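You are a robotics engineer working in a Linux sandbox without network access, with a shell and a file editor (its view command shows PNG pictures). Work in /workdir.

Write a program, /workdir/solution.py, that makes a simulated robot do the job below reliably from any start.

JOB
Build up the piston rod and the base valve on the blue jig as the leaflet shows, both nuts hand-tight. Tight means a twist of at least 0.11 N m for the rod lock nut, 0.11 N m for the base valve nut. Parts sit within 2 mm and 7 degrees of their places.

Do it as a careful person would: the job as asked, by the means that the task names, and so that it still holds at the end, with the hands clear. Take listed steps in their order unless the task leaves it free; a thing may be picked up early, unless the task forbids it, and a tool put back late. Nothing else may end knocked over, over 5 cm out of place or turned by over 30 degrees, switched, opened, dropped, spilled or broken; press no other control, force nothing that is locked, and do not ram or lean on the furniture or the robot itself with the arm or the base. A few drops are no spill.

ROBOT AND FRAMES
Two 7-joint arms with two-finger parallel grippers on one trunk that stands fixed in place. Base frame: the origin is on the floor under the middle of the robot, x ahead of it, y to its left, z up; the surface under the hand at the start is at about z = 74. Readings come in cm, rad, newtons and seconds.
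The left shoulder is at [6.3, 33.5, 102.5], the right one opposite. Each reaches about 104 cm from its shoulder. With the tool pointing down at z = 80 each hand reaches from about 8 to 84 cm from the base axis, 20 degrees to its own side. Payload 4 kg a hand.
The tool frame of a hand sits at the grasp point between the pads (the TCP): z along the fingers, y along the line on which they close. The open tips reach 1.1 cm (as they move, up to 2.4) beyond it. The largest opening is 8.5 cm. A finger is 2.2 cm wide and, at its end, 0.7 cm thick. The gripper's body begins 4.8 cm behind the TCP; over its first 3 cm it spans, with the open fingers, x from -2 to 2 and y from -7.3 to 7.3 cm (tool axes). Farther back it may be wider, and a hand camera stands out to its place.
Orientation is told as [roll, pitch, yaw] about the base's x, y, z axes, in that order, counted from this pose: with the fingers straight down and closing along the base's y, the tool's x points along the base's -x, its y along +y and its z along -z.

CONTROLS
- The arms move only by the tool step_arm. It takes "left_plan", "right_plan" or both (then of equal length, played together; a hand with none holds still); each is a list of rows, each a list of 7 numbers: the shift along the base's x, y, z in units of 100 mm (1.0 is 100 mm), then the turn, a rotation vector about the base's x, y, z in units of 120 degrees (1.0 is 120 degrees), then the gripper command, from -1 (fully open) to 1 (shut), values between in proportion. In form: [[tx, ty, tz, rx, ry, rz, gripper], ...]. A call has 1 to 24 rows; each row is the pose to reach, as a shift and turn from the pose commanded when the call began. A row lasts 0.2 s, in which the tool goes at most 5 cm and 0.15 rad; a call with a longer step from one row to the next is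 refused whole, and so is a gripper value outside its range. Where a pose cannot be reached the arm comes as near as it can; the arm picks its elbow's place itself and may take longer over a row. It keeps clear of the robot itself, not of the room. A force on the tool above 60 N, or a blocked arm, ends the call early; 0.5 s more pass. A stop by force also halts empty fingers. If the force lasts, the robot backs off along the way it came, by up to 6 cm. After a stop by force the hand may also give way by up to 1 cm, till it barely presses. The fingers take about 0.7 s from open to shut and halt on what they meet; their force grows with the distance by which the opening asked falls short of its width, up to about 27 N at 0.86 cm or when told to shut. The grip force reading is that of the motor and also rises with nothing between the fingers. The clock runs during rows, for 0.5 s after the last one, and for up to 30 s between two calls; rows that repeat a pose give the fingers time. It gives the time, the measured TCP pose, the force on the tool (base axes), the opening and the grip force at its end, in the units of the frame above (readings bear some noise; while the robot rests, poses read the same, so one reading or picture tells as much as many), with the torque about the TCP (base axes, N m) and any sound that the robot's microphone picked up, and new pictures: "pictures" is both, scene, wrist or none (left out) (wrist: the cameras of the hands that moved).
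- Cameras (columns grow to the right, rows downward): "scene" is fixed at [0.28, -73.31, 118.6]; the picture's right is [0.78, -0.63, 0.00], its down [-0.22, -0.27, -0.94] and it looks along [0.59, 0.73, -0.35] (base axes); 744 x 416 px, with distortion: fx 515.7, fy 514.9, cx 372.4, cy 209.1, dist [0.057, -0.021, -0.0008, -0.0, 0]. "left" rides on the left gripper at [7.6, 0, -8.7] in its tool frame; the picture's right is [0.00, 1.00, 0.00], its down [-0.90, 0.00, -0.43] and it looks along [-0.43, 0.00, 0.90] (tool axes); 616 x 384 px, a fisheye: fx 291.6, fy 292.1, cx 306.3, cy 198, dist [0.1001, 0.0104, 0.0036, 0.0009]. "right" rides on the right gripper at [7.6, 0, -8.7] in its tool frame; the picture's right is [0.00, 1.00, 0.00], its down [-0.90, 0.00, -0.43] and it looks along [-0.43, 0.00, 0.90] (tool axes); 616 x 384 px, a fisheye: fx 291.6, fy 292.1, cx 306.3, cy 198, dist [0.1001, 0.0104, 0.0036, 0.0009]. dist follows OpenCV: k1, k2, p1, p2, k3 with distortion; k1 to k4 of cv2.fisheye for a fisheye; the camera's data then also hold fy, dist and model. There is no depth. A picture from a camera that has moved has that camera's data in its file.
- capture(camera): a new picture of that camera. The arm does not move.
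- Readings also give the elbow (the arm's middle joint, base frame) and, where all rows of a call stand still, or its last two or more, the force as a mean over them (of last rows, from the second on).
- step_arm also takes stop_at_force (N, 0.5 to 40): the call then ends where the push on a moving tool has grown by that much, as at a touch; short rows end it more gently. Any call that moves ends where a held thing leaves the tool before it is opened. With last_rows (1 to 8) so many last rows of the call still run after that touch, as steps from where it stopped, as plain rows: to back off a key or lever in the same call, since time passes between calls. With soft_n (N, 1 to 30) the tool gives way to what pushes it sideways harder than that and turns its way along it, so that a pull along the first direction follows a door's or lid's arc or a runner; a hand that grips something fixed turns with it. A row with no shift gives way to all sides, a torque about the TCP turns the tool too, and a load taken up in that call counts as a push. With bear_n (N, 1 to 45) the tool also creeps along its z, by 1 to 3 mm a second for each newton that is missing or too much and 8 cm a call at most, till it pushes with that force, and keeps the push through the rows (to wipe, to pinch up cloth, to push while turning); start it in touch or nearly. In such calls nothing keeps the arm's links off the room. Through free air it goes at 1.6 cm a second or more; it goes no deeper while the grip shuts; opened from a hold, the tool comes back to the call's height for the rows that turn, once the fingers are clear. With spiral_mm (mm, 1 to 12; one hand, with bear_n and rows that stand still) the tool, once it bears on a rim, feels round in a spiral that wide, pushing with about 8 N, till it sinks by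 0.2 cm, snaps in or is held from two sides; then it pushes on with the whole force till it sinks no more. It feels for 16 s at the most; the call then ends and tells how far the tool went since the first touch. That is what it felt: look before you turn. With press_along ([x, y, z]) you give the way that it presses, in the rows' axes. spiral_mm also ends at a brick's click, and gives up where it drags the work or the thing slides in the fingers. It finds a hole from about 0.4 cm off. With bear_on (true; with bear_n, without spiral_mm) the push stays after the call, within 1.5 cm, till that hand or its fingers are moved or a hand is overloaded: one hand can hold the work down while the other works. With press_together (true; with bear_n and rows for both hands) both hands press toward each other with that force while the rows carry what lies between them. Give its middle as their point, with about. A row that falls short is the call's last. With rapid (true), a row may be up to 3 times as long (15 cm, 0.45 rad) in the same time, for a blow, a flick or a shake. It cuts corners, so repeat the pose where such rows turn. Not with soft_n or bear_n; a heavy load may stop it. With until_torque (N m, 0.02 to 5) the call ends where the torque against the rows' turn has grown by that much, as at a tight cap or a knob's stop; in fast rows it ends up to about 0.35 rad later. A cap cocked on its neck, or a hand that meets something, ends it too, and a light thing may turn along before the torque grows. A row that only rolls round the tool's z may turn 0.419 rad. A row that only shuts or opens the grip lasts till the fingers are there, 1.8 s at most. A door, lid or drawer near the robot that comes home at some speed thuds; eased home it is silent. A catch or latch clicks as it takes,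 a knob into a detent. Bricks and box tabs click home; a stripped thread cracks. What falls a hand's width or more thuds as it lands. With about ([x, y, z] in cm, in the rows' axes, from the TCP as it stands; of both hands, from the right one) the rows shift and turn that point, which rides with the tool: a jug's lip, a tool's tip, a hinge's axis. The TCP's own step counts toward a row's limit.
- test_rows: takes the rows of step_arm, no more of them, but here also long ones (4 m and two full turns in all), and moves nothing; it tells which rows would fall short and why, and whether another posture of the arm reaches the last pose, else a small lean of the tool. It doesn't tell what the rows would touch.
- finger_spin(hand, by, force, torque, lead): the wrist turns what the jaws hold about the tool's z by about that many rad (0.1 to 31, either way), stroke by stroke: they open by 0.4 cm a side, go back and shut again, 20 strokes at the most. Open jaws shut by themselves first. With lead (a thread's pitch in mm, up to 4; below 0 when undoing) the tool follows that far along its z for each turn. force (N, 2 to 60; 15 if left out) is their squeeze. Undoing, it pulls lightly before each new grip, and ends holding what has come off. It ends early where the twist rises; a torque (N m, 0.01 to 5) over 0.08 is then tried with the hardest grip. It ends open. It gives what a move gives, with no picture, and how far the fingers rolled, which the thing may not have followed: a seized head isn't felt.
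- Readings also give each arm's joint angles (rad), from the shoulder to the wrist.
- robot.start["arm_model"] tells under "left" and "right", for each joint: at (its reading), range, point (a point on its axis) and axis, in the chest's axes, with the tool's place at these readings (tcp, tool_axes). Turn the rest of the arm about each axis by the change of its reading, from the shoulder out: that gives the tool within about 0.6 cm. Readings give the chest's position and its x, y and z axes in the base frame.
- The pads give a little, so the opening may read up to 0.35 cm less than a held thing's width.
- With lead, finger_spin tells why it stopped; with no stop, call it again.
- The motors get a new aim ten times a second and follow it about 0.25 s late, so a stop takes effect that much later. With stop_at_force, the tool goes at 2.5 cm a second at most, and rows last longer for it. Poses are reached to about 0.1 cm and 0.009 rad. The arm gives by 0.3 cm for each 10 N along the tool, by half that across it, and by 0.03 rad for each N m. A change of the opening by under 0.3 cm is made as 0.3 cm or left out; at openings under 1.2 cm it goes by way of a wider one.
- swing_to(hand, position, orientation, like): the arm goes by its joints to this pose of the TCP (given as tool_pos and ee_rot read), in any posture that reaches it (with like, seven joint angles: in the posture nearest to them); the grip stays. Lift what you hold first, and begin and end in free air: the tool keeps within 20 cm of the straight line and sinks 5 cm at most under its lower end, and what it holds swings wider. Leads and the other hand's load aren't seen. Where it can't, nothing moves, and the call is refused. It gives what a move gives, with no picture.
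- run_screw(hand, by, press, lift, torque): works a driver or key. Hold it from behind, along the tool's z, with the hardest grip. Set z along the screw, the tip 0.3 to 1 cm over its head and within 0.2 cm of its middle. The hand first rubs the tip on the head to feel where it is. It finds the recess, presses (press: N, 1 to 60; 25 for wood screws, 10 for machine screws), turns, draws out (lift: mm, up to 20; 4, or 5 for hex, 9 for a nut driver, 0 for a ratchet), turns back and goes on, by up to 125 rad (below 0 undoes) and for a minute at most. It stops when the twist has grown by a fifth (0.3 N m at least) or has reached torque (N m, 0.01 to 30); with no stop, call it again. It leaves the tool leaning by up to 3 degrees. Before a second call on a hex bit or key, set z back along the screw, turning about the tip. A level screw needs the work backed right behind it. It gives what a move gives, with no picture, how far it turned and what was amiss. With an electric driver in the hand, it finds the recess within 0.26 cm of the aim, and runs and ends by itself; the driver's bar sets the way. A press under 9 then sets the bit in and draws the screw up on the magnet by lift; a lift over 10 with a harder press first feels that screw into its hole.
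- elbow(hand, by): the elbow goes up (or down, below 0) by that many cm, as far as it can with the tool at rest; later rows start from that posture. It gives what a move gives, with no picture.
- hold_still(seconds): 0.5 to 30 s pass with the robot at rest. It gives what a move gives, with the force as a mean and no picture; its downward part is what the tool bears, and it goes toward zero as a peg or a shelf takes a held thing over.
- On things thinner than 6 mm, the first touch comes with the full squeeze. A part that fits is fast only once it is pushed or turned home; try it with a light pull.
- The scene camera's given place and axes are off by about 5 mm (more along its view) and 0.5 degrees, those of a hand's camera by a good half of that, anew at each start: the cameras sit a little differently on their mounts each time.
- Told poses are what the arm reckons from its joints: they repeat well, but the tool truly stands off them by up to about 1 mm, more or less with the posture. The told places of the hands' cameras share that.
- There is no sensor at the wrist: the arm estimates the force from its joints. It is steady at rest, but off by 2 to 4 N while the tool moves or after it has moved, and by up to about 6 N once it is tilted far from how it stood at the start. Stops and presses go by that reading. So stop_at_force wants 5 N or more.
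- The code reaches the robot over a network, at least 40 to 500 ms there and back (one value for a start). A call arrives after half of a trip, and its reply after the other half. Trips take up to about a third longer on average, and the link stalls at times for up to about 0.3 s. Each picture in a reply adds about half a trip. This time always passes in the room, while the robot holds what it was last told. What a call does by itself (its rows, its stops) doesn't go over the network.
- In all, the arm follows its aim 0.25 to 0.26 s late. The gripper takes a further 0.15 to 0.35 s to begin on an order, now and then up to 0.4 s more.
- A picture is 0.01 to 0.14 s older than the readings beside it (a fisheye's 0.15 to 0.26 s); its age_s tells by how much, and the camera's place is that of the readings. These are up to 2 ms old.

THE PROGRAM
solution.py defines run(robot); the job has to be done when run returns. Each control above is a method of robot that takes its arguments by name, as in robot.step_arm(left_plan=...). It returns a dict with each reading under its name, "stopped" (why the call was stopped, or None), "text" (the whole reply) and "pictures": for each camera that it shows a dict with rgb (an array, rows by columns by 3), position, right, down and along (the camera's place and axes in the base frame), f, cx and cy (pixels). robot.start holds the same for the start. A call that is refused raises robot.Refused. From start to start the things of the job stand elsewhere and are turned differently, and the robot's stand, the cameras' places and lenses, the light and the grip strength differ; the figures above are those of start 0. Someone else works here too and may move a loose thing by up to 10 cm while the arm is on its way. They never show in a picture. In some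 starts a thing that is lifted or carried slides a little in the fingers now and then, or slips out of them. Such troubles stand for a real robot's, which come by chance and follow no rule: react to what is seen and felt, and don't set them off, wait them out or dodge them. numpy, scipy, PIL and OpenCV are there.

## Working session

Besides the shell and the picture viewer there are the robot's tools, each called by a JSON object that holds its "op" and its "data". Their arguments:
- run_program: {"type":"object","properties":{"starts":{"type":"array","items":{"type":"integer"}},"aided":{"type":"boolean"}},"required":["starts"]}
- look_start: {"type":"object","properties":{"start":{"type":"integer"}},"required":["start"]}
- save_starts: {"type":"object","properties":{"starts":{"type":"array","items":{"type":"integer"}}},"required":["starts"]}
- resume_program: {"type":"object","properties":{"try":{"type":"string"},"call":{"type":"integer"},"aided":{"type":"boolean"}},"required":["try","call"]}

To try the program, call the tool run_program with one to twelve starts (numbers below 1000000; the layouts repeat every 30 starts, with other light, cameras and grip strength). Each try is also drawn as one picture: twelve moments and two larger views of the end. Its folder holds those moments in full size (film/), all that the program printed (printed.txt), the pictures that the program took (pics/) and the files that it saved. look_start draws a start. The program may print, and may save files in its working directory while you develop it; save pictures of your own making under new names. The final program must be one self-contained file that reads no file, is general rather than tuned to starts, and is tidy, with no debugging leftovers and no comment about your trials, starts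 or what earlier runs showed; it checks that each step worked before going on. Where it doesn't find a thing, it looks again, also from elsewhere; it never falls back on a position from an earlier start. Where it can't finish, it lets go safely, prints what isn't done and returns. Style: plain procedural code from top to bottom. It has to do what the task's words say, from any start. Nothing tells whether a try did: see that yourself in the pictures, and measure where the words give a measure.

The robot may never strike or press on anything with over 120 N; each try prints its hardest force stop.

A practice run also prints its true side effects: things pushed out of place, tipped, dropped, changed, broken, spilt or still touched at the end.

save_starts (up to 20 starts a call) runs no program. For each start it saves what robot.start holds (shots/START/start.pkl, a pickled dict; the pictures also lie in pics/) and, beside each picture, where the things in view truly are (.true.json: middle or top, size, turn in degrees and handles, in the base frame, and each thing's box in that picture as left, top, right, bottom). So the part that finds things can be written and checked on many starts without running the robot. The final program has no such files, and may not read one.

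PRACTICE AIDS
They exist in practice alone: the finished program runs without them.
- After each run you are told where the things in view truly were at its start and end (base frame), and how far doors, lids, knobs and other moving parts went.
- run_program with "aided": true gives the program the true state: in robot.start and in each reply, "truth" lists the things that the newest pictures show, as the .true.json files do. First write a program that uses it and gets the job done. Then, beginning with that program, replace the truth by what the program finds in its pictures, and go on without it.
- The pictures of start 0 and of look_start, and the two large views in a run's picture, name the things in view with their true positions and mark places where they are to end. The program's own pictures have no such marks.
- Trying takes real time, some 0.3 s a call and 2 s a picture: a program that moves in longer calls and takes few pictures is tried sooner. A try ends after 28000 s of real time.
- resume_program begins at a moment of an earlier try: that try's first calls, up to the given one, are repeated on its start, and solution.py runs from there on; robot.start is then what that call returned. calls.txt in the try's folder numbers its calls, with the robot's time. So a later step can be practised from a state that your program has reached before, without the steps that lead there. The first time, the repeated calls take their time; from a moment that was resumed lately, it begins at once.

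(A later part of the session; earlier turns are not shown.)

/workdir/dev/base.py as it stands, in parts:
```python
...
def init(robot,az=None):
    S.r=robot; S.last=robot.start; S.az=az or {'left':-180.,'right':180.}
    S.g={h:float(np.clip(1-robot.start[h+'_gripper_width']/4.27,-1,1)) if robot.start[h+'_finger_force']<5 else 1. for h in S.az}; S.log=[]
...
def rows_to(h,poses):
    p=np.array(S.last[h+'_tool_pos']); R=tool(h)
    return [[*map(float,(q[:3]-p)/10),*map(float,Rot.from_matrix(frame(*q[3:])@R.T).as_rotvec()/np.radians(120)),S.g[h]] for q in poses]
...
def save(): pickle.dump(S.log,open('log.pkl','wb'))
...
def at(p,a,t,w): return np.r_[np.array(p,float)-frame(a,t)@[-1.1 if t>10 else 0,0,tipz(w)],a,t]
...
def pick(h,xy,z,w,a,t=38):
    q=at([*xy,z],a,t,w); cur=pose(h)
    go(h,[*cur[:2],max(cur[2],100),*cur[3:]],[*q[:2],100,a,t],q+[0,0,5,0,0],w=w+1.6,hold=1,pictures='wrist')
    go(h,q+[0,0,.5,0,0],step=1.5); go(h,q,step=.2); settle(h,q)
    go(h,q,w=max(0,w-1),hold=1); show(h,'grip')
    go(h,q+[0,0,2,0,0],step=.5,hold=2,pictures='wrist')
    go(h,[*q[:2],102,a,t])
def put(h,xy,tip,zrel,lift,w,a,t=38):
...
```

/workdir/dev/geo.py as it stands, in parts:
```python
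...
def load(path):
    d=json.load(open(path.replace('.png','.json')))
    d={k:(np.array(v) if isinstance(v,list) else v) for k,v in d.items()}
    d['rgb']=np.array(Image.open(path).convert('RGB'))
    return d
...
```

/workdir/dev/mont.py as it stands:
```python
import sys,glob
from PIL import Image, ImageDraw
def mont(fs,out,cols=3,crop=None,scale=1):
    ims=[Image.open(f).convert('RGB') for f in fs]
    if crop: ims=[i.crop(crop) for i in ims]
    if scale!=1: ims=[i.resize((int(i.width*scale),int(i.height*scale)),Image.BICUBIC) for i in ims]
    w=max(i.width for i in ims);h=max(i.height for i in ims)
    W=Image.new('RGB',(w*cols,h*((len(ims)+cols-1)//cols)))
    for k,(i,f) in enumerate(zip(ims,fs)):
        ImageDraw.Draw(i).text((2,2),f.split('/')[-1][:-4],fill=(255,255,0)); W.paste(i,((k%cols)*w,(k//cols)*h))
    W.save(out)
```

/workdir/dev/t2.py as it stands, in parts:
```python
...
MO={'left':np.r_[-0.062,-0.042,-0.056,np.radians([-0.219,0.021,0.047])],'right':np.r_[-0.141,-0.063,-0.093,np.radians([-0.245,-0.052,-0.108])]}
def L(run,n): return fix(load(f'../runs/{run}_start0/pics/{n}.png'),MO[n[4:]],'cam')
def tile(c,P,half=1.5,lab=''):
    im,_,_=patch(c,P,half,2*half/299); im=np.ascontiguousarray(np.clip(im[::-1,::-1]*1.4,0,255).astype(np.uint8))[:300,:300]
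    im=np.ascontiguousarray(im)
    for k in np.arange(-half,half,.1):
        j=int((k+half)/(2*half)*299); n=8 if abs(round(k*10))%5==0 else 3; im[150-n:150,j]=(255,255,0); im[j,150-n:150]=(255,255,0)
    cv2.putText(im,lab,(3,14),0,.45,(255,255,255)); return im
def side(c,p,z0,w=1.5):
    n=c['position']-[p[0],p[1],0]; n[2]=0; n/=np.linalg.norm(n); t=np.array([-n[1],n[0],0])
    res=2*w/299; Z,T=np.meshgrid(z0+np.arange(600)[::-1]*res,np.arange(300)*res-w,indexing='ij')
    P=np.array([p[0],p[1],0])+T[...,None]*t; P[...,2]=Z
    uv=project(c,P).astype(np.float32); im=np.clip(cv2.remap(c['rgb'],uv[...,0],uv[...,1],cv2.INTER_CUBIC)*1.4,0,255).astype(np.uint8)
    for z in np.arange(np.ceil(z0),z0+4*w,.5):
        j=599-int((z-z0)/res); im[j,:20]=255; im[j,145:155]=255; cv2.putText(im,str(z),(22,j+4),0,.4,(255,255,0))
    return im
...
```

{"op": "resume_program", "data": {"try": "runs/009_start0", "call": 265, "aided": true}}

```text
start 0: the program ran to its end; ended at 780 s after 23 calls; force stops 0; side effects: none; picture: runs/010_start0/film.png
truly, at the start (base frame, cm): foam buffer middle [70.5, 10.7, 75.3], turned 53.0 degrees; striker cap middle [56.3, 27.4, 74.5], turned 1.0 degrees; rod seal middle [47.4, 29.1, 74.4], turned 149.0 degrees; guide bush middle [49.7, 15.7, 75.0], turned -166.0 degrees; rebound bumper middle [48.7, 0.0, 74.5], turned 120.0 degrees; top-out spring middle [73.3, -8.8, 75.3], turned -150.0 degrees; spring collar middle [74.1, 19.4, 74.4], turned 91.0 degrees; stop plate middle [65.6, -28.8, 76.1], turned -86.0 degrees; small valve disc middle [64.9, -17.6, 76.0], turned -86.0 degrees; large valve disc middle [70.5, -17.3, 76.0], turned -86.0 degrees; banded piston middle [51.7, -25.6, 74.7], turned -132.0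 degrees; large valve disc middle [70.8, -22.9, 76.0], turned -86.0 degrees; small valve disc middle [65.3, -23.2, 76.0], turned -86.0 degrees; spacer sleeve middle [55.2, -15.2, 74.5], turned 101.0 degrees; valve body middle [43.4, -32.6, 74.5], turned -36.0 degrees; large valve disc middle [71.2, -28.4, 76.0], turned -86.0 degrees
truly, at the end (base frame, cm): foam buffer middle [60.0, 7.5, 79.5], turned 48.0 degrees; striker cap middle [60.0, 7.5, 81.3], turned -15.0 degrees; rod seal middle [60.0, 7.6, 82.2], turned 148.0 degrees; guide bush middle [60.0, 7.5, 83.7], turned -164.0 degrees; rebound bumper middle [60.0, 7.5, 85.2], turned 119.0 degrees; top-out spring middle [59.9, 7.6, 86.9], turned -106.0 degrees; spring collar middle [60.0, 7.5, 88.6], turned 73.0 degrees; stop plate middle [60.0, 7.5, 89.9], turned -32.0 degrees; small valve disc middle [60.0, 7.5, 90.3], turned -40.0 degrees; large valve disc middle [60.0, 7.6, 90.6], turned -40.0 degrees; banded piston middle [60.0, 7.5, 91.4], turned -102.0 degrees; large valve disc middle [60.0, 7.5, 92.3], turned -34.0 degrees; small valve disc middle [60.0, 7.5, 92.6], turned -40.0 degrees; spacer sleeve middle [60.1, 7.5, 93.2], turned 60.0 degrees; valve body middle [43.4, -32.6, 74.5], turned -36.0 degrees; large valve disc middle [71.2, -28.4, 76.0], turned -86.0 degrees
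grip r 741.7 [ 50.34 -17.49  77.62  39.97  37.99] F [0.1, 2.3, 0.7] T [-0.16, -0.16, -0.15] w 0.76 27.2 []
over r 755.8 [59.69 -2.99 82.27 60.33 38.1 ] F [-0.2, 1.8, 0.1] T [-0.17, -0.21, -0.1] w 0.76 26.9 []
STOP  stopped in row 18 (right hand): the force on the tool changed by as much as was asked; the commanded pose now lies on the row's line, as far along as the tool got
short right [59.71 -3.02 80.91 60.   38.  ] [-0.01  0.04  0.31 -0.23 -0.01]
touch r 760.6 [59.7  -2.98 81.22 59.77 37.99] F [-1.5, 1.1, 1.3] T [-0.14, -0.45, -0.18] w 0.76 26.8 []
[59.71030233 -3.0237326  82.30508488 60.         38.        ]
    []
    [('valve body', [43.4, -32.6, 74.5], -36.0, 0)]
```

```bash
cd /workdir/dev; ls ../runs/010_start0/pics | grep png; python3 -c "
from mont import *
fs=sorted(glob.glob('../runs/010_start0/pics/*_right.png'))
mont(fs,'/tmp/a.png',3)
fs=sorted(glob.glob('../runs/010_start0/pics/*_scene.png'))
mont(fs,'/tmp/b.png',3,(300,150,450,290),4)
"
```

```text
318_left.png
318_scene.png
320_right.png
327_right.png
334_right.png
334_scene.png
335_right.png
335_scene.png
337_right.png
337_scene.png
338_right.png
339_right.png
340_right.png
341_right.png
```

View /tmp/a.png

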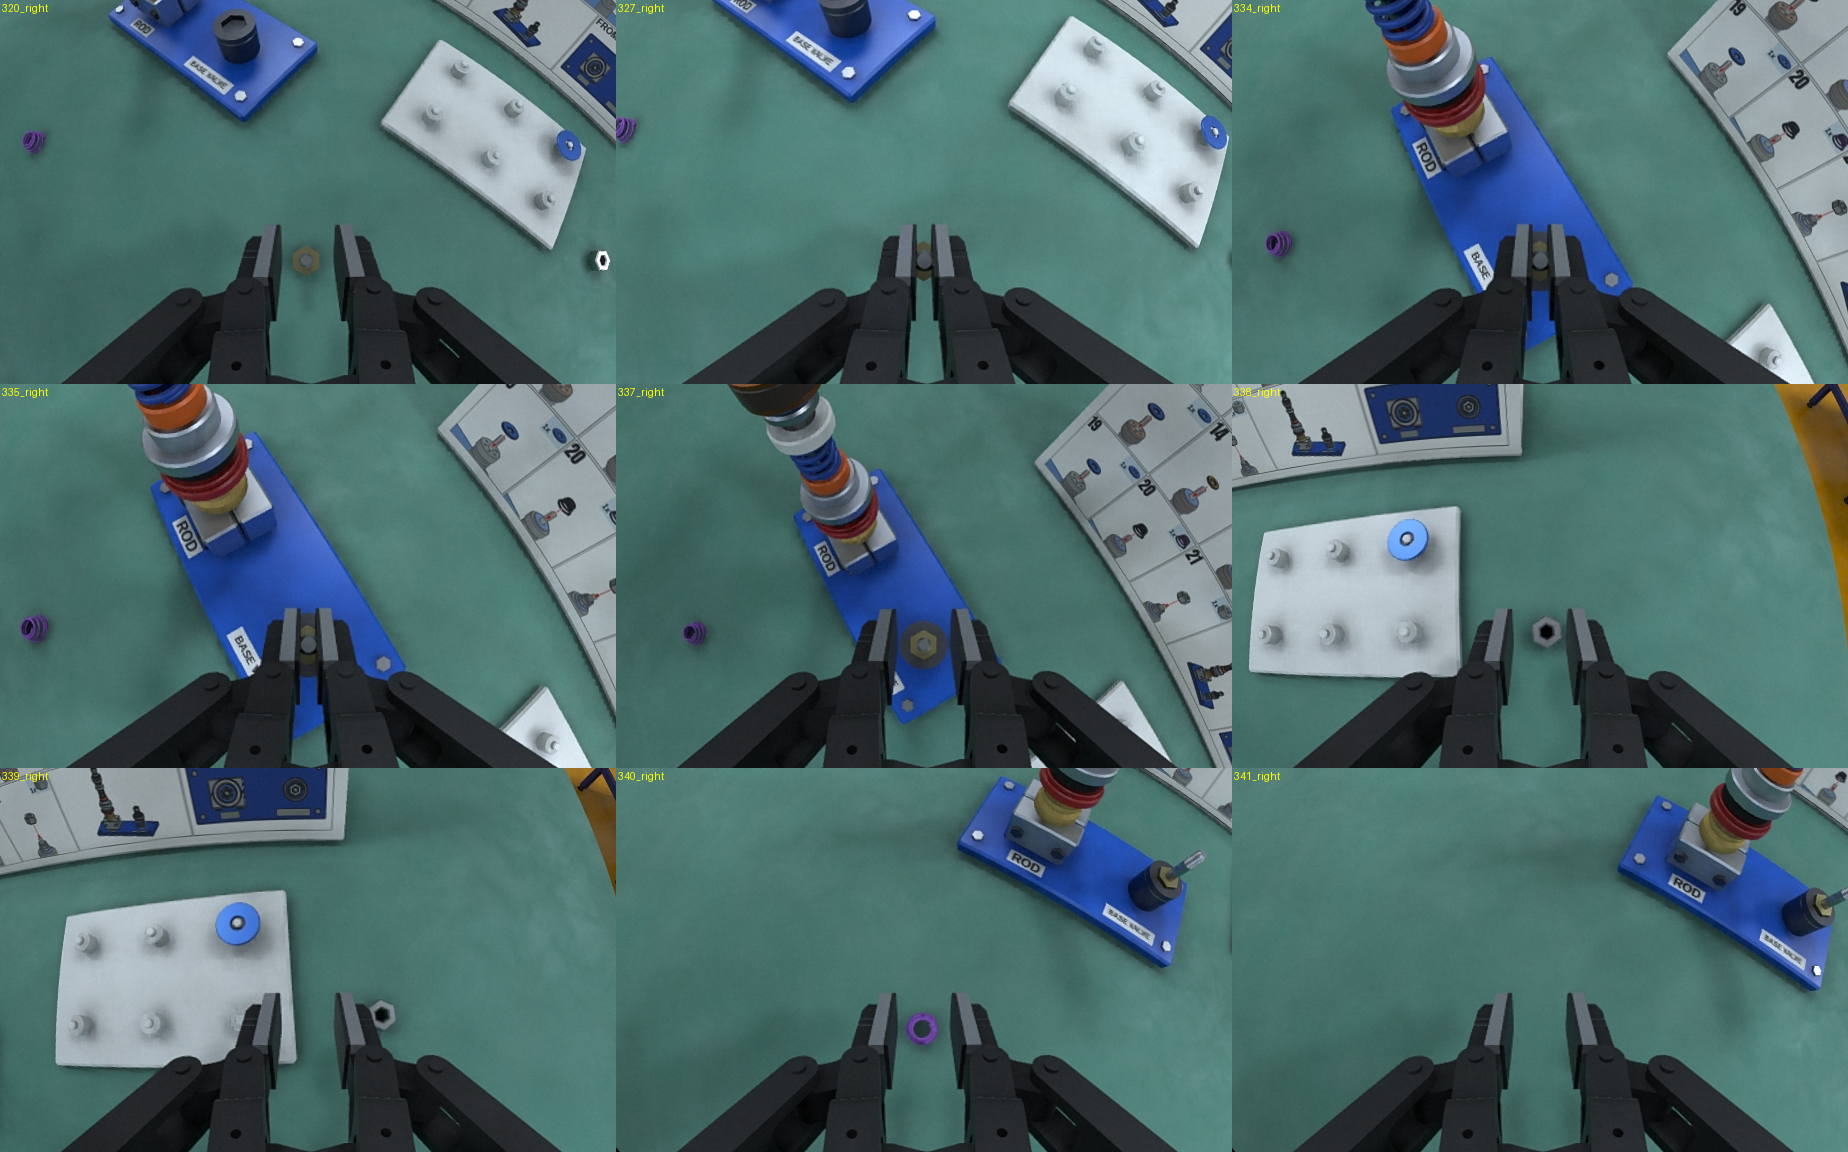

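View /tmp/b.png

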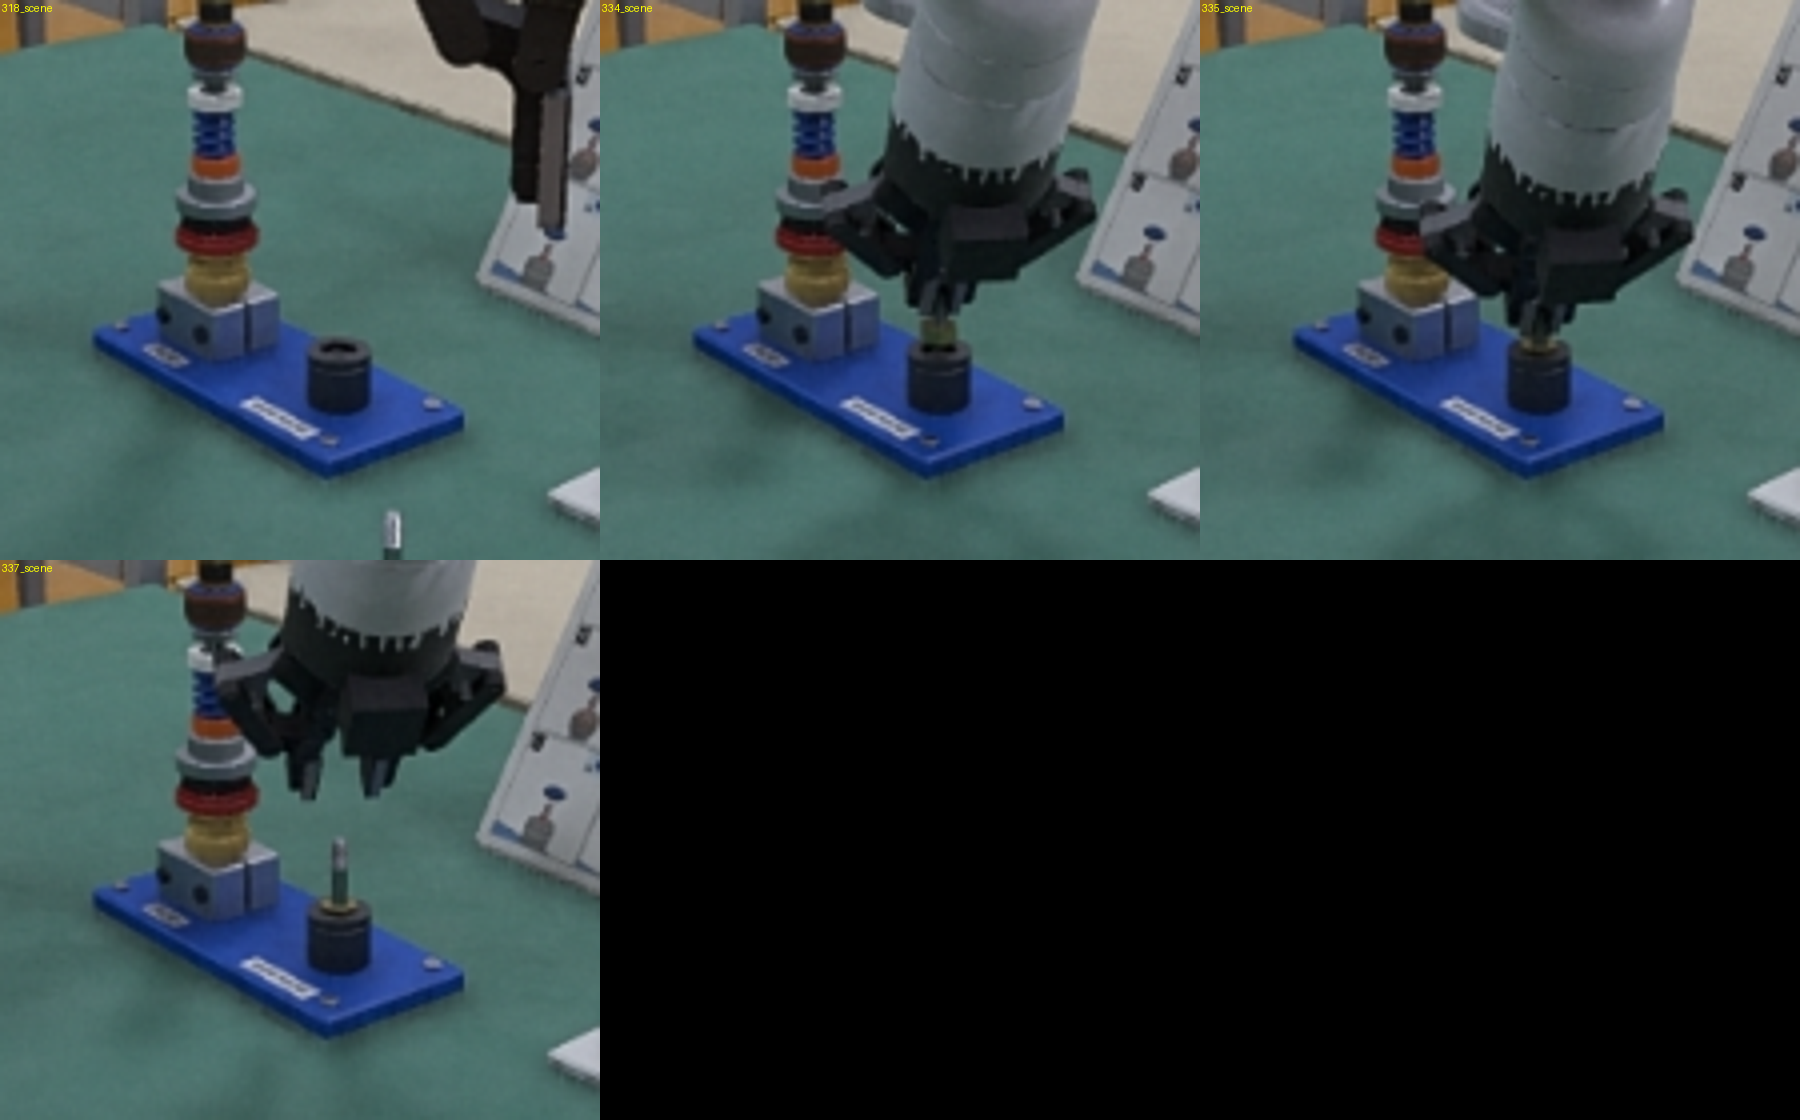

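```bash
cd /workdir/dev; cat > t3.py <<'EOF'
from t2 import *
MO['left']=np.r_[-.052,-.056,.059,np.radians([-.241,.019,.006])]; MO['right']=np.r_[-.156,-.089,.018,np.radians([-.327,-.046,-.115])]
if __name__=='__main__':
    a=L('010','338_right'); b=L('010','339_right'); c=L('010','340_right'); d=L('010','337_right'); e=L('010','341_right')
    T=[tile(a,[65.1,-36.7,74.8],lab='nut'),tile(b,[65.1,-36.7,74.8]),tile(c,[42,8.4,75.2]),tile(d,[60.03,-2.47,78.3],2),tile(L('010','334_right'),[60.03,-2.47,79.4],2),tile(a,[71.2,-28.4,76.1])]
    Image.fromarray(np.vstack([np.hstack(T),np.hstack([side(c,[60.03,-2.47],76.5),side(e,[60.03,-2.47],76.5),side(L('010','320_right'),[65.1,-36.7],73),side(L('010','334_right'),[42,8.4],73),side(L('010','335_right'),[42,8.4],73),side(b,[65.1,-36.7],73)])])).save('/tmp/a.png')
EOF
python3 t3.py
```

```text
(no output)
```

View /tmp/a.png

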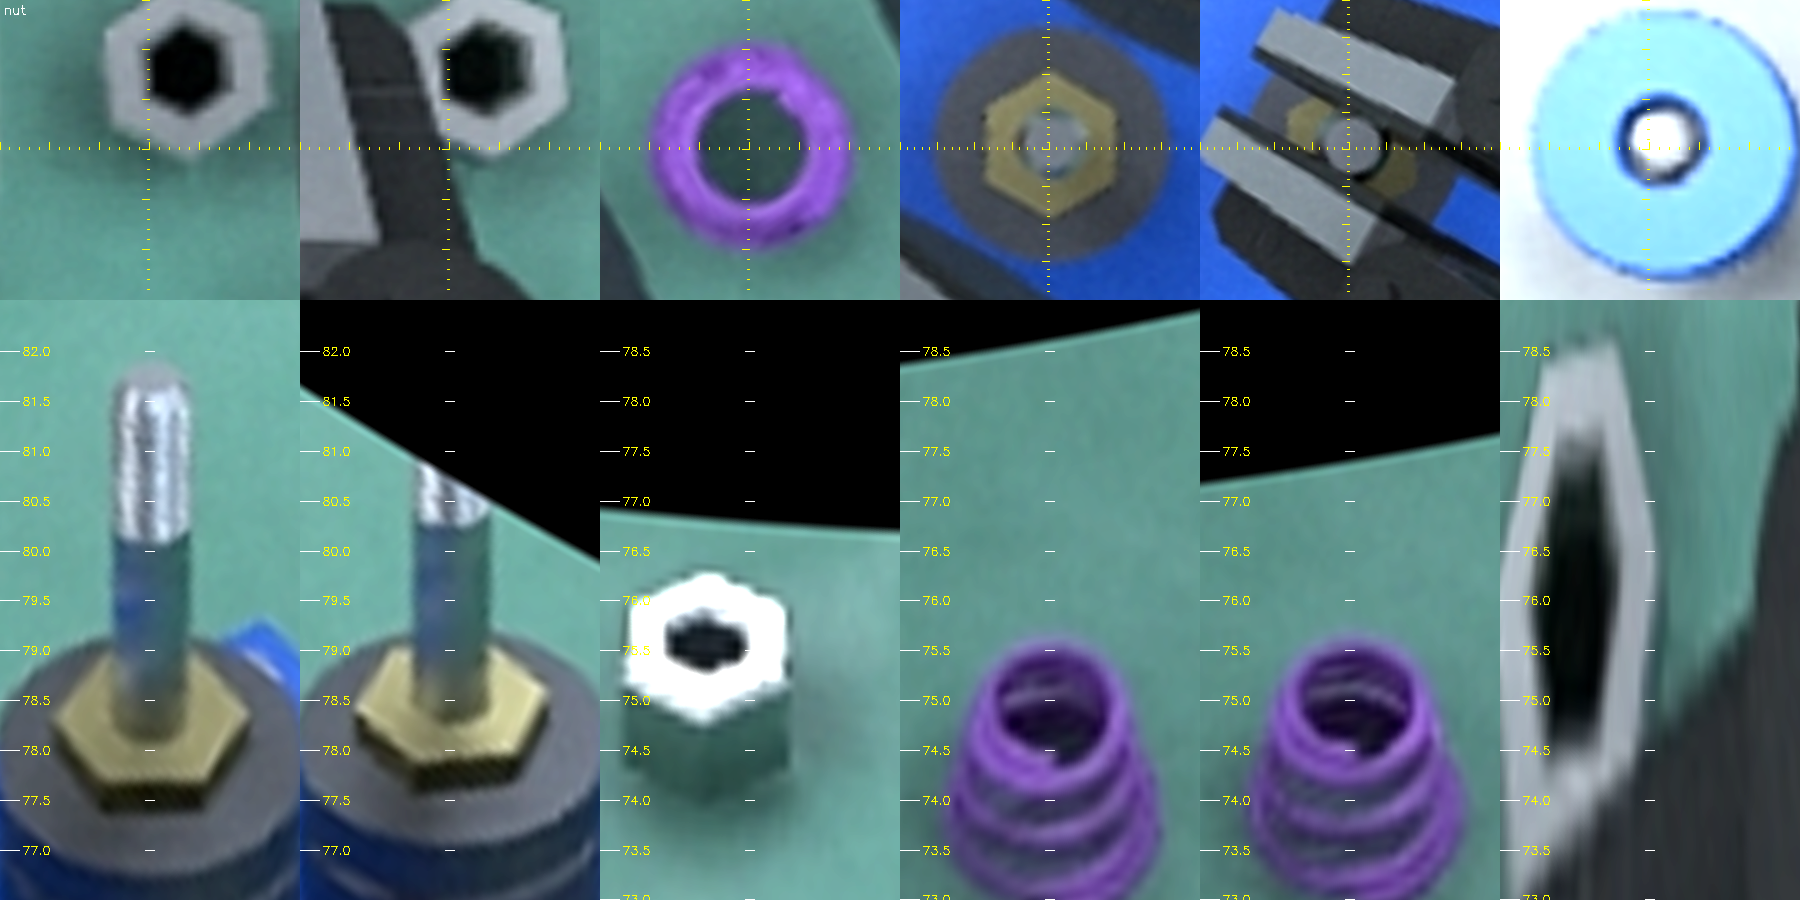

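```bash
cd /workdir; tail -3 runs/010_start0/calls.txt; cat dev/base.py > solution.py; cat >> solution.py <<'EOF'
def run(robot):
    init(robot,{'left':-45,'right':30}); nest=(60.04,-2.47); h='right'
    pick(h,(43.4,-32.6),74.15,3.6,10); put(h,nest,81.65,78.4,.15,3.6,60)
    pick(h,(71.28,-28.55),75.5,2.7,10); put(h,nest,81.65,80.0,-.4,2.7,60)
    pick(h,(42.02,8.37),74.08,2.05,40); put(h,nest,81.65,79.75,.08,2.05,60)
    pick(h,(65.9,-37.09),74.15,1.7,3,0)
    q=at([*nest,81.65+.15+.5],120,0,1.7)
    print(robot.test_rows(right_plan=rows_to(h,[np.r_[q[:2],102,120,0],q]))['text'])
    save()
EOF
```

```text
286 771.2 s step_arm
287 777.7 s step_arm
288 779.9 s step_arm
```

{"op": "resume_program", "data": {"try": "runs/010_start0", "call": 288, "aided": true}}

```text
start 0: the program ran to its end; ended at 911 s after 64 calls; force stops 0; side effects: w rod nut1 is still touched; picture: runs/011_start0/film.png
truly, at the start (base frame, cm): foam buffer middle [70.5, 10.7, 75.3], turned 53.0 degrees; striker cap middle [56.3, 27.4, 74.5], turned 1.0 degrees; rod seal middle [47.4, 29.1, 74.4], turned 149.0 degrees; guide bush middle [49.7, 15.7, 75.0], turned -166.0 degrees; rebound bumper middle [48.7, 0.0, 74.5], turned 120.0 degrees; top-out spring middle [73.3, -8.8, 75.3], turned -150.0 degrees; spring collar middle [74.1, 19.4, 74.4], turned 91.0 degrees; stop plate middle [65.6, -28.8, 76.1], turned -86.0 degrees; small valve disc middle [64.9, -17.6, 76.0], turned -86.0 degrees; large valve disc middle [70.5, -17.3, 76.0], turned -86.0 degrees; banded piston middle [51.7, -25.6, 74.7], turned -132.0 degrees; large valve disc middle [70.8, -22.9, 76.0], turned -86.0 degrees; small valve disc middle [65.3, -23.2, 76.0], turned -86.0 degrees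; spacer sleeve middle [55.2, -15.2, 74.5], turned 101.0 degrees; valve body middle [43.4, -32.6, 74.5], turned -36.0 degrees; large valve disc middle [71.2, -28.4, 76.0], turned -86.0 degrees
truly, at the end (base frame, cm): foam buffer middle [60.0, 7.5, 79.5], turned 48.0 degrees; striker cap middle [60.0, 7.5, 81.3], turned -15.0 degrees; rod seal middle [60.0, 7.6, 82.2], turned 148.0 degrees; guide bush middle [60.0, 7.5, 83.7], turned -164.0 degrees; rebound bumper middle [60.0, 7.5, 85.2], turned 119.0 degrees; top-out spring middle [59.9, 7.6, 86.9], turned -106.0 degrees; spring collar middle [60.0, 7.5, 88.6], turned 73.0 degrees; stop plate middle [60.0, 7.5, 89.9], turned -32.0 degrees; large valve disc middle [60.0, 7.6, 90.6], turned -40.0 degrees; banded piston middle [60.0, 7.5, 91.4], turned -102.0 degrees; large valve disc middle [60.0, 7.5, 92.3], turned -34.0 degrees; small valve disc middle [60.0, 7.5, 92.6], turned -40.0 degrees; spacer sleeve middle [60.1, 7.5, 93.2], turned 60.0 degrees; valve body middle [43.4, -32.6, 74.5], turned -36.0 degrees; large valve disc middle [60.0, -2.5, 78.5], turned -44.0 degrees; cone spring middle [42.0, 8.4, 74.6], turned -28.0 degrees
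  38.  ] [ 0.61 -0.06 15.04  0.47 -2.19]
short right [ 42.85 -32.7   76.65  10.    38.  ] [ 0.62 -0.06 15.05  0.47 -2.19]
short right [ 42.85 -32.7   76.65  10.    38.  ] [ 0.61 -0.06 15.04  0.47 -2.19]
grip r 799.9 [ 43.46 -32.76  91.69  10.47  35.81] F [0.5, 1.6, 1.0] T [-0.23, -0.06, -0.22] w 2.52 0.2 ['right hand out of reach, approached as far as the arm can: row 1 (row 1: joint 4 at its end (1 is at the shoulder); short by 3.8 cm and 0.017 rad)']
short right [ 42.96 -32.71  81.07  10.09  37.59] [ 0.51 -0.05 10.62  0.38 -1.78]
entered r 817.6 [59.79 -2.94 83.29 59.69 38.22] F [-1.7, 3.2, 0.2] T [-0.19, -0.48, -0.34] w 2.56 0.1 []
down r 819.7 [59.69 -2.91 81.02 60.13 38.1 ] F [-0.6, 2.6, -0.2] T [-0.08, -0.26, -0.13] w 2.56 0.0 []
[]
grip r 836.9 [ 70.67 -28.71  78.11  10.    37.82] F [-0.9, 0.3, -0.2] T [0.13, -0.36, -0.11] w 2.64 22.5 []
entered r 855.9 [59.79 -2.97 82.78 59.73 37.87] F [-1.7, 1.8, -0.8] T [-0.05, -0.51, -0.22] w 2.64 21.6 []
down r 857.2 [59.69 -2.99 82.18 60.19 38.5 ] F [-2.0, 1.8, 0.2] T [-0.1, -0.42, -0.22] w 2.64 22.0 []
[('large valve disc', [60.0, -2.5, 78.5], 0)]
short right [41.54  7.97 81.67 40.   38.  ] [ 0.5  -0.45 18.27  0.53 -0.3 ]
short right [41.54  7.97 77.17 40.   38.  ] [ 0.55 -0.62 22.17  0.62 -0.18]
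short right [41.98  7.47 94.97 40.5  37.85] [ 0.14 -0.16  3.54  0.17  0.37]
short right [41.54  7.97 76.67 40.   38.  ] [ 0.67 -0.71 21.63  0.67  0.22]
short right [41.54  7.97 76.67 40.   38.  ] [ 0.77 -0.79 21.39  0.3   0.11]
short right [41.54  7.97 76.67 40.   38.  ] [ 0.8  -0.83 21.27  0.4   0.11]
short right [41.54  7.97 76.67 40.   38.  ] [ 0.91 -0.87 21.06 -0.16  0.51]
grip r 872.2 [42.45  7.1  97.73 39.84 38.51] F [-1.1, 2.4, -0.1] T [-0.18, -0.38, -0.15] w 1.08 0.1 ['right hand out of reach, approached as far as the arm can: row 1 (row 1: joint 1 at its end (1 is at the shoulder); short by 4.1 cm and 0.017 rad)']
short right [41.94  7.59 86.98 39.93 38.22] [ 0.55 -0.55 10.73 -0.09  0.29]
entered r 887.3 [59.73 -3.05 83.25 60.05 38.33] F [-1.6, 2.5, -0.9] T [-0.15, -0.35, -0.3] w 1.08 0.0 []
down r 888.7 [59.74 -3.05 82.48 60.08 37.82] F [-1.4, 1.7, 0.0] T [-0.05, -0.4, -0.13] w 1.08 0.0 []
[('large valve disc', [60.0, -2.5, 78.5], 0)]
grip r 906.3 [ 65.89 -37.16  76.64   3.07   0.  ] F [-0.5, 0.6, 1.7] T [-0.05, -0.26, 0.02] w 1.68 24.3 []
right hand would fall short: row 1, 2 (row 1: joint 1 at its end (1 is at the shoulder); short by 9.1 cm and 0.524 rad; another posture of the arm reaches the last pose)
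```

```bash
cd /workdir
python3 - <<'EOF'
import pickle,numpy as np
np.set_printoptions(precision=3,suppress=True,linewidth=200)
s=pickle.load(open('shots/0/start.pkl','rb'))
print(s.keys())
m=s['arm_model']
for h in m:
    print(h, m[h] if not isinstance(m[h],dict) else '')
    if isinstance(m[h],dict):
        for k,v in m[h].items():
            if isinstance(v,list) and isinstance(v[0],dict):
                for j in v: print('   ',j)
            else: print('  ',k,v)
for n in range(30):
    s=pickle.load(open(f'shots/{n}/start.pkl','rb'))
    print(n,s['chest position'],s['left_tool_pos'],s['right_tool_pos'],s['left_joint angles'],s['right_joint angles'])
EOF
```

```text
dict_keys(['stopped', 'text', 'clock', 'left_tool_pos', 'left_ee_rot', 'left_ft_force', 'left_wrist_torque', 'left_gripper_width', 'left_finger_force', 'left_joint angles', 'left_elbow', 'right_tool_pos', 'right_ee_rot', 'right_ft_force', 'right_wrist_torque', 'right_gripper_width', 'right_finger_force', 'right_joint angles', 'right_elbow', 'chest position', 'chest axes', 'pictures', 'arm_model'])
left 
   at [0.54978, 0.08762, -0.037, 1.36624, 0.00349, 1.68738, 2.55464]
   range [[-3.05433, 3.05433], [-2.19911, 2.19911], [-3.05433, 3.05433], [0.03491, 2.53073], [-3.05433, 3.05433], [-2.04204, 2.04204], [-3.05433, 3.05433]]
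   point [[6.0, 33.0, -12.84], [6.28, 33.46, 0.0], [8.18, 33.04, 20.96], [9.4, 31.55, 41.92], [26.29, 19.56, 44.35], [35.04, 13.73, 45.59], [35.04, 13.71, 28.85]]
   axis [[0.0, 0.0, -1.0], [0.5226, 0.8526, 0.0], [0.0746, -0.0457, 0.9962], [0.5537, 0.8327, -0.0032], [0.8272, -0.5496, 0.1168], [0.5534, 0.8329, 0.0001], [0.0005, -0.0002, -1.0]]
   slides [False, False, False, False, False, False, False]
   tcp [35.05, 13.7, 14.64]
   tool_axes [[-1.0, -0.0006, -0.0005], [-0.0006, 1.0, -0.0002], [0.0005, -0.0002, -1.0]]
right 
   at [-0.38991, 0.29828, -1.01665, 1.4844, 0.25307, 1.49819, 2.51694]
   range [[-3.05433, 3.05433], [-2.19911, 2.19911], [-3.05433, 3.05433], [0.03491, 2.53073], [-3.05433, 3.05433], [-2.04204, 2.04204], [-3.05433, 3.05433]]
   point [[6.0, -33.0, -12.84], [5.8, -33.5, 0.0], [11.27, -36.44, 20.11], [16.64, -38.28, 40.38], [33.15, -25.61, 39.04], [41.71, -19.42, 38.28], [41.71, -19.39, 21.54]]
   axis [[0.0, 0.0, 1.0], [0.3801, 0.9249, 0.0], [-0.2719, 0.1117, -0.9558], [-0.5518, 0.7956, 0.25], [-0.8089, -0.5835, 0.0717], [-0.585, 0.811, 0.0001], [-0.0006, -0.0006, 1.0]]
   slides [False, False, False, False, False, False, False]
   tcp [41.72, -19.38, 7.33]
   tool_axes [[-1.0, -0.0002, -0.0006], [-0.0002, 1.0, 0.0006], [0.0006, 0.0006, -1.0]]
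0 [0.01, -0.01, 102.47] [35.02, 13.72, 117.12] [41.72, -19.38, 109.8] [0.55, 0.087, -0.037, 1.367, 0.003, 1.688, 2.555] [-0.389, 0.298, -1.018, 1.485, 0.253, 1.497, 2.517]
1 [-0.01, 0.01, 102.47] [45.41, 7.57, 111.53] [37.19, -27.22, 113.23] [0.447, 0.387, -0.202, 1.161, 0.075, 1.6, 2.506] [2.002, -0.443, 1.258, 1.606, 0.424, 1.67, 2.412]
2 [-0.01, -0.01, 102.48] [37.07, 6.39, 113.07] [36.67, -27.76, 114.31] [0.559, 0.236, -0.197, 1.319, 0.045, 1.588, 2.391] [1.957, -0.431, 1.229, 1.583, 0.408, 1.7, 2.438]
3 [-0.01, -0.01, 102.49] [44.66, 10.92, 111.99] [40.54, -21.65, 116.55] [0.243, 0.349, -0.422, 1.225, 0.141, 1.595, 2.501] [-0.456, 0.232, -1.014, 1.323, 0.197, 1.693, 2.621]
4 [-0.0, -0.01, 102.48] [44.73, 30.85, 110.95] [45.38, -7.45, 111.01] [2.222, -0.614, 1.452, 1.487, 0.618, 1.709, 2.445] [0.421, 0.391, -0.248, 1.175, 0.094, 1.585, 2.492]
5 [0.0, -0.01, 102.49] [43.97, 13.63, 108.91] [38.54, -25.09, 115.21] [0.016, 0.339, -0.658, 1.382, 0.206, 1.487, 2.478] [-0.876, 0.353, -1.567, 1.442, 0.354, 1.689, 2.494]
6 [-0.0, 0.0, 102.49] [44.51, 11.74, 110.23] [43.83, -32.2, 108.2] [0.206, 0.337, -0.449, 1.304, 0.15, 1.531, 2.499] [2.166, -0.691, 1.372, 1.593, 0.679, 1.679, 2.377]
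7 [0.01, 0.0, 102.49] [43.85, 13.81, 113.65] [38.93, -24.52, 111.99] [0.093, 0.312, -0.555, 1.243, 0.162, 1.63, 2.525] [-0.846, 0.398, -1.574, 1.532, 0.4, 1.607, 2.428]
8 [-0.0, -0.01, 102.47] [44.68, 10.81, 111.5] [37.93, -26.0, 117.2] [0.258, 0.347, -0.398, 1.243, 0.131, 1.578, 2.508] [2.154, -0.485, 1.255, 1.449, 0.476, 1.824, 2.337]
9 [-0.0, -0.01, 102.48] [35.1, 13.42, 117.94] [38.94, -24.48, 113.34] [0.543, 0.099, -0.051, 1.326, 0.003, 1.719, 2.546] [-0.845, 0.354, -1.529, 1.491, 0.354, 1.628, 2.48]
10 [-0.0, 0.0, 102.48] [43.85, 13.84, 110.08] [41.71, -19.38, 110.34] [-0.002, 0.337, -0.686, 1.351, 0.211, 1.525, 2.475] [-0.407, 0.307, -1.051, 1.468, 0.265, 1.518, 2.505]
11 [-0.0, -0.0, 102.47] [42.87, 16.77, 111.15] [34.97, -13.97, 116.65] [0.108, 0.239, -0.403, 1.395, 0.093, 1.527, 2.635] [0.538, 0.08, -0.045, 1.388, 0.005, 1.672, 2.559]
12 [0.0, -0.0, 102.47] [35.79, 11.48, 116.66] [39.71, -23.15, 114.3] [0.579, 0.133, -0.052, 1.33, 0.007, 1.679, 2.513] [-0.543, 0.182, -1.002, 1.433, 0.152, 1.607, 2.697]
13 [-0.01, 0.0, 102.48] [36.15, 10.47, 116.56] [42.19, -18.3, 108.87] [0.541, 0.157, -0.122, 1.304, 0.019, 1.681, 2.482] [-0.304, 0.304, -0.934, 1.489, 0.243, 1.471, 2.508]
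14 [0.02, 0.0, 102.48] [45.53, 6.4, 111.93] [38.7, -24.7, 114.69] [0.443, 0.41, -0.25, 1.119, 0.098, 1.623, 2.475] [-0.852, 0.358, -1.552, 1.45, 0.356, 1.676, 2.482]
15 [0.0, -0.01, 102.48] [45.42, 7.05, 111.58] [38.69, -24.94, 114.42] [0.412, 0.401, -0.278, 1.145, 0.108, 1.607, 2.477] [-0.86, 0.365, -1.573, 1.464, 0.375, 1.672, 2.475]
16 [0.0, 0.0, 102.49] [44.91, 9.8, 110.19] [46.99, -44.74, 107.31] [0.288, 0.365, -0.382, 1.258, 0.134, 1.545, 2.491] [0.492, 0.428, 1.187, 1.471, -0.396, 1.504, -2.449]
17 [0.01, -0.0, 102.48] [34.91, 13.97, 115.7] [42.21, -18.24, 109.57] [0.178, 0.099, -0.454, 1.41, 0.044, 1.644, 2.519] [-0.34, 0.323, -1.005, 1.466, 0.272, 1.499, 2.48]
18 [0.01, -0.0, 102.48] [36.06, 10.74, 115.78] [38.06, -25.87, 113.22] [0.569, 0.148, -0.08, 1.34, 0.012, 1.655, 2.494] [2.126, -0.492, 1.283, 1.578, 0.475, 1.698, 2.328]
19 [-0.01, -0.0, 102.48] [40.55, 21.67, 113.36] [35.35, -12.8, 115.62] [-0.618, 0.333, -1.314, 1.428, 0.325, 1.623, 2.477] [0.538, 0.105, -0.07, 1.396, 0.007, 1.642, 2.534]
20 [0.01, 0.01, 102.47] [42.65, 17.19, 114.24] [47.75, -26.03, 107.57] [0.068, 0.236, -0.457, 1.306, 0.105, 1.625, 2.634] [-0.62, 0.675, -1.503, 1.419, 0.677, 1.648, 2.337]
21 [0.01, -0.01, 102.48] [36.93, 7.24, 116.98] [42.5, -33.96, 112.96] [0.738, 0.216, 0.065, 1.215, -0.014, 1.71, 2.464] [2.049, -0.541, 1.412, 1.491, 0.541, 1.719, 2.571]
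22 [0.01, -0.01, 102.48] [44.4, 11.96, 112.41] [40.37, -22.04, 115.01] [0.209, 0.33, -0.436, 1.239, 0.138, 1.599, 2.519] [-0.606, 0.293, -1.251, 1.381, 0.279, 1.662, 2.536]
23 [-0.0, 0.01, 102.47] [44.72, 10.61, 112.17] [39.11, -24.24, 111.39] [0.251, 0.354, -0.424, 1.213, 0.145, 1.602, 2.494] [-0.831, 0.351, -1.491, 1.545, 0.351, 1.566, 2.485]
24 [-0.0, 0.01, 102.49] [42.21, 18.22, 107.59] [41.93, -18.82, 114.04] [-0.396, 0.375, -1.115, 1.518, 0.335, 1.459, 2.409] [-0.152, 0.232, -0.696, 1.347, 0.148, 1.614, 2.618]
25 [-0.0, 0.01, 102.48] [42.98, 16.38, 109.45] [42.46, -17.71, 111.31] [-0.051, 0.279, -0.639, 1.433, 0.166, 1.482, 2.557] [-0.291, 0.318, -0.965, 1.403, 0.26, 1.553, 2.487]
26 [0.0, -0.0, 102.47] [36.74, 7.64, 117.59] [45.25, -30.1, 109.98] [0.569, 0.218, -0.161, 1.196, 0.035, 1.73, 2.424] [-0.792, 0.534, -1.454, 1.443, 0.532, 1.62, 2.527]
27 [-0.02, -0.01, 102.47] [44.63, 11.07, 109.58] [40.57, -21.65, 115.86] [0.222, 0.351, -0.44, 1.306, 0.147, 1.518, 2.496] [2.372, -0.375, 1.597, 1.4, 0.379, 1.721, 2.428]
28 [-0.0, 0.0, 102.48] [48.77, 24.01, 107.49] [43.7, -14.39, 109.56] [-0.328, 0.412, -0.822, 1.382, 0.298, 1.475, 2.662] [0.003, 0.319, -0.644, 1.382, 0.19, 1.501, 2.505]
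29 [-0.0, -0.01, 102.49] [44.85, 10.11, 111.43] [37.13, -27.18, 118.08] [0.269, 0.361, -0.408, 1.225, 0.141, 1.583, 2.489] [2.054, -0.44, 1.237, 1.443, 0.431, 1.826, 2.409]
```

```bash
cd /workdir; python3 - <<'EOF'
import pickle,numpy as np
from scipy.spatial.transform import Rotation as Rot
np.set_printoptions(precision=2,suppress=True,linewidth=200)
for run in ('010','011'):
  L=pickle.load(open(f'runs/{run}_start0/log.pkl','rb'))
  prev=None
  for r in L:
    h='right'; q=np.array(r[h+'_joint angles'])
    if prev is not None and np.abs(q-prev).max()<.08: continue
    prev=q
    R=Rot.from_euler('xyz',r[h+'_ee_rot']).as_matrix()@np.diag([-1.,1,-1]); a=np.degrees(np.arctan2(R[0,1],-R[1,1])); t=np.degrees(np.arctan2(R[2,0],-R[2,2]))
    print(np.array([*r[h+'_tool_pos'],a,t]),q,np.array(r[h+'_elbow']))
EOF
```

```text
[ 36.03 -42.02 103.97  45.3    9.8 ] [-1.72  0.48 -1.76  1.88  0.37  1.24  0.66] [  1.91 -51.41 140.11]
[ 50.33 -17.55  82.57  39.95  38.1 ] [-0.23  0.64 -0.44  2.33  0.34 -0.35  0.28] [ 30.1  -39.19 136.38]
[ 50.3  -17.4   78.23  39.97  37.99] [-0.16  0.77 -0.37  2.34  0.29 -0.5   0.37] [ 34.69 -38.29 132.8 ]
[ 50.29 -17.5  102.02  40.03  37.87] [-0.96  0.35 -1.33  2.05  0.2   0.39  0.28] [ 13.21 -45.01 142.2 ]
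[59.69 -2.97 85.32 60.08 37.99] [-0.18  0.86 -0.77  1.77  0.52  0.19  0.33] [ 37.01 -39.4  130.22]
[59.63 -2.96 82.32 59.85 37.99] [-0.14  0.9  -0.7   1.79  0.53  0.11  0.33] [ 38.21 -38.11 128.99]
[59.7  -3.02 86.26 59.68 37.99] [-0.19  0.85 -0.79  1.76  0.5   0.21  0.33] [ 36.6  -39.69 130.6 ]
[ 64.46 -36.56  80.57   0.18  37.99] [-0.03  0.72  0.1   2.04  0.41 -0.3  -0.35] [ 33.8  -34.29 134.1 ]
[ 64.49 -32.49  80.6   -0.25  37.99] [ 0.13  0.72  0.17  2.05  0.29 -0.29 -0.35] [ 33.68 -29.99 134.02]
[41.43  8.11 82.61 29.93 37.82] [ 1.65  0.82  0.92  2.14  0.95 -0.34 -1.6 ] [  4.31  -1.8  130.68]
[41.55 11.93 82.54 30.07 38.1 ] [ 1.61  0.81  0.8   2.03  0.98 -0.21 -1.66] [  5.4   -2.1  131.11]
[ 42.87 -32.73  95.15  10.18  37.82] [ 1.26 -0.19  1.31  2.53  0.62  0.02 -0.33] [  4.71 -40.32 143.91]
[ 43.31 -32.8   92.23  10.46  36.1 ] [ 1.85 -0.17  1.99  2.55  0.73 -0.09 -0.38] [  9.19 -38.79 144.1 ]
[ 43.46 -32.76  91.69  10.47  35.81] [ 1.99 -0.17  2.13  2.55  0.69 -0.11 -0.33] [ 10.09 -38.49 144.  ]
[ 42.79 -32.7  102.04  10.01  38.1 ] [ 1.22 -0.48  0.93  2.37  0.89  0.53 -0.7 ] [  0.1  -51.29 139.89]
[59.81 -2.96 84.74 60.04 37.76] [ 2.78 -1.    2.09  1.81  1.21  0.36 -0.23] [ 39.51 -44.   125.52]
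[59.69 -2.91 81.02 60.13 38.1 ] [ 2.86 -1.    2.26  1.83  1.34  0.2  -0.36] [ 40.22 -41.41 125.61]
[57.15 -7.28 81.96 60.15 37.93] [ 2.73 -0.96  2.22  1.95  1.34  0.18 -0.33] [ 37.81 -45.19 127.2 ]
[ 70.75 -28.6   83.03  10.09  37.99] [ 2.75 -0.82  2.57  1.83  1.96  0.25 -1.59] [ 34.91 -43.19 131.29]
[ 70.65 -28.68  78.59   9.9   38.22] [ 2.65 -0.99  2.41  1.84  2.16  0.42 -1.68] [ 37.6  -47.91 125.97]
[ 70.67 -28.65  80.02   9.89  37.82] [ 2.67 -0.94  2.43  1.83  2.07  0.38 -1.62] [ 36.8  -46.9  127.57]
[ 70.63 -28.63 102.12  10.26  38.27] [ 2.44 -0.68  1.99  1.63  1.03  0.67 -0.62] [ 26.71 -48.7  135.6 ]
[59.86 -2.98 84.13 59.69 37.99] [ 2.77 -1.04  2.05  1.82  1.32  0.38 -0.32] [ 40.09 -44.8  124.2 ]
[57.2  -7.37 83.24 60.27 38.5 ] [ 2.66 -1.    2.09  1.95  1.4   0.28 -0.35] [ 37.88 -48.   125.5 ]
[42.04  7.52 99.94 40.53 37.7 ] [ 3.06 -0.73  1.6   1.99  1.47  1.   -1.36] [ 33.72 -34.11 134.19]
[42.21  7.26 98.3  40.67 38.22] [ 3.06 -0.79  1.6   2.03  1.55  1.01 -1.42] [ 35.3  -34.21 132.6 ]
[ 41.58   8.04 102.13  39.88  38.1 ] [ 3.06 -0.69  1.58  1.95  1.41  1.01 -1.33] [ 32.28 -33.8  135.37]
[59.77 -3.07 84.69 60.07 37.87] [ 2.68 -1.33  1.66  1.81  1.59  0.8  -0.39] [ 43.09 -50.01 113.  ]
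[57.21 -7.29 83.47 60.01 37.87] [ 2.57 -1.33  1.68  1.95  1.65  0.77 -0.43] [ 40.88 -53.98 113.  ]
[ 65.93 -37.11  81.59   3.13  -0.11] [ 2.56 -1.23  1.88  1.23  1.14  1.41 -0.5 ] [ 39.71 -53.69 116.99]
[ 65.88 -37.01 102.01   3.13   0.23] [ 2.64 -1.    1.78  0.87  1.    1.78 -0.32] [ 37.39 -48.6  125.7 ]
```

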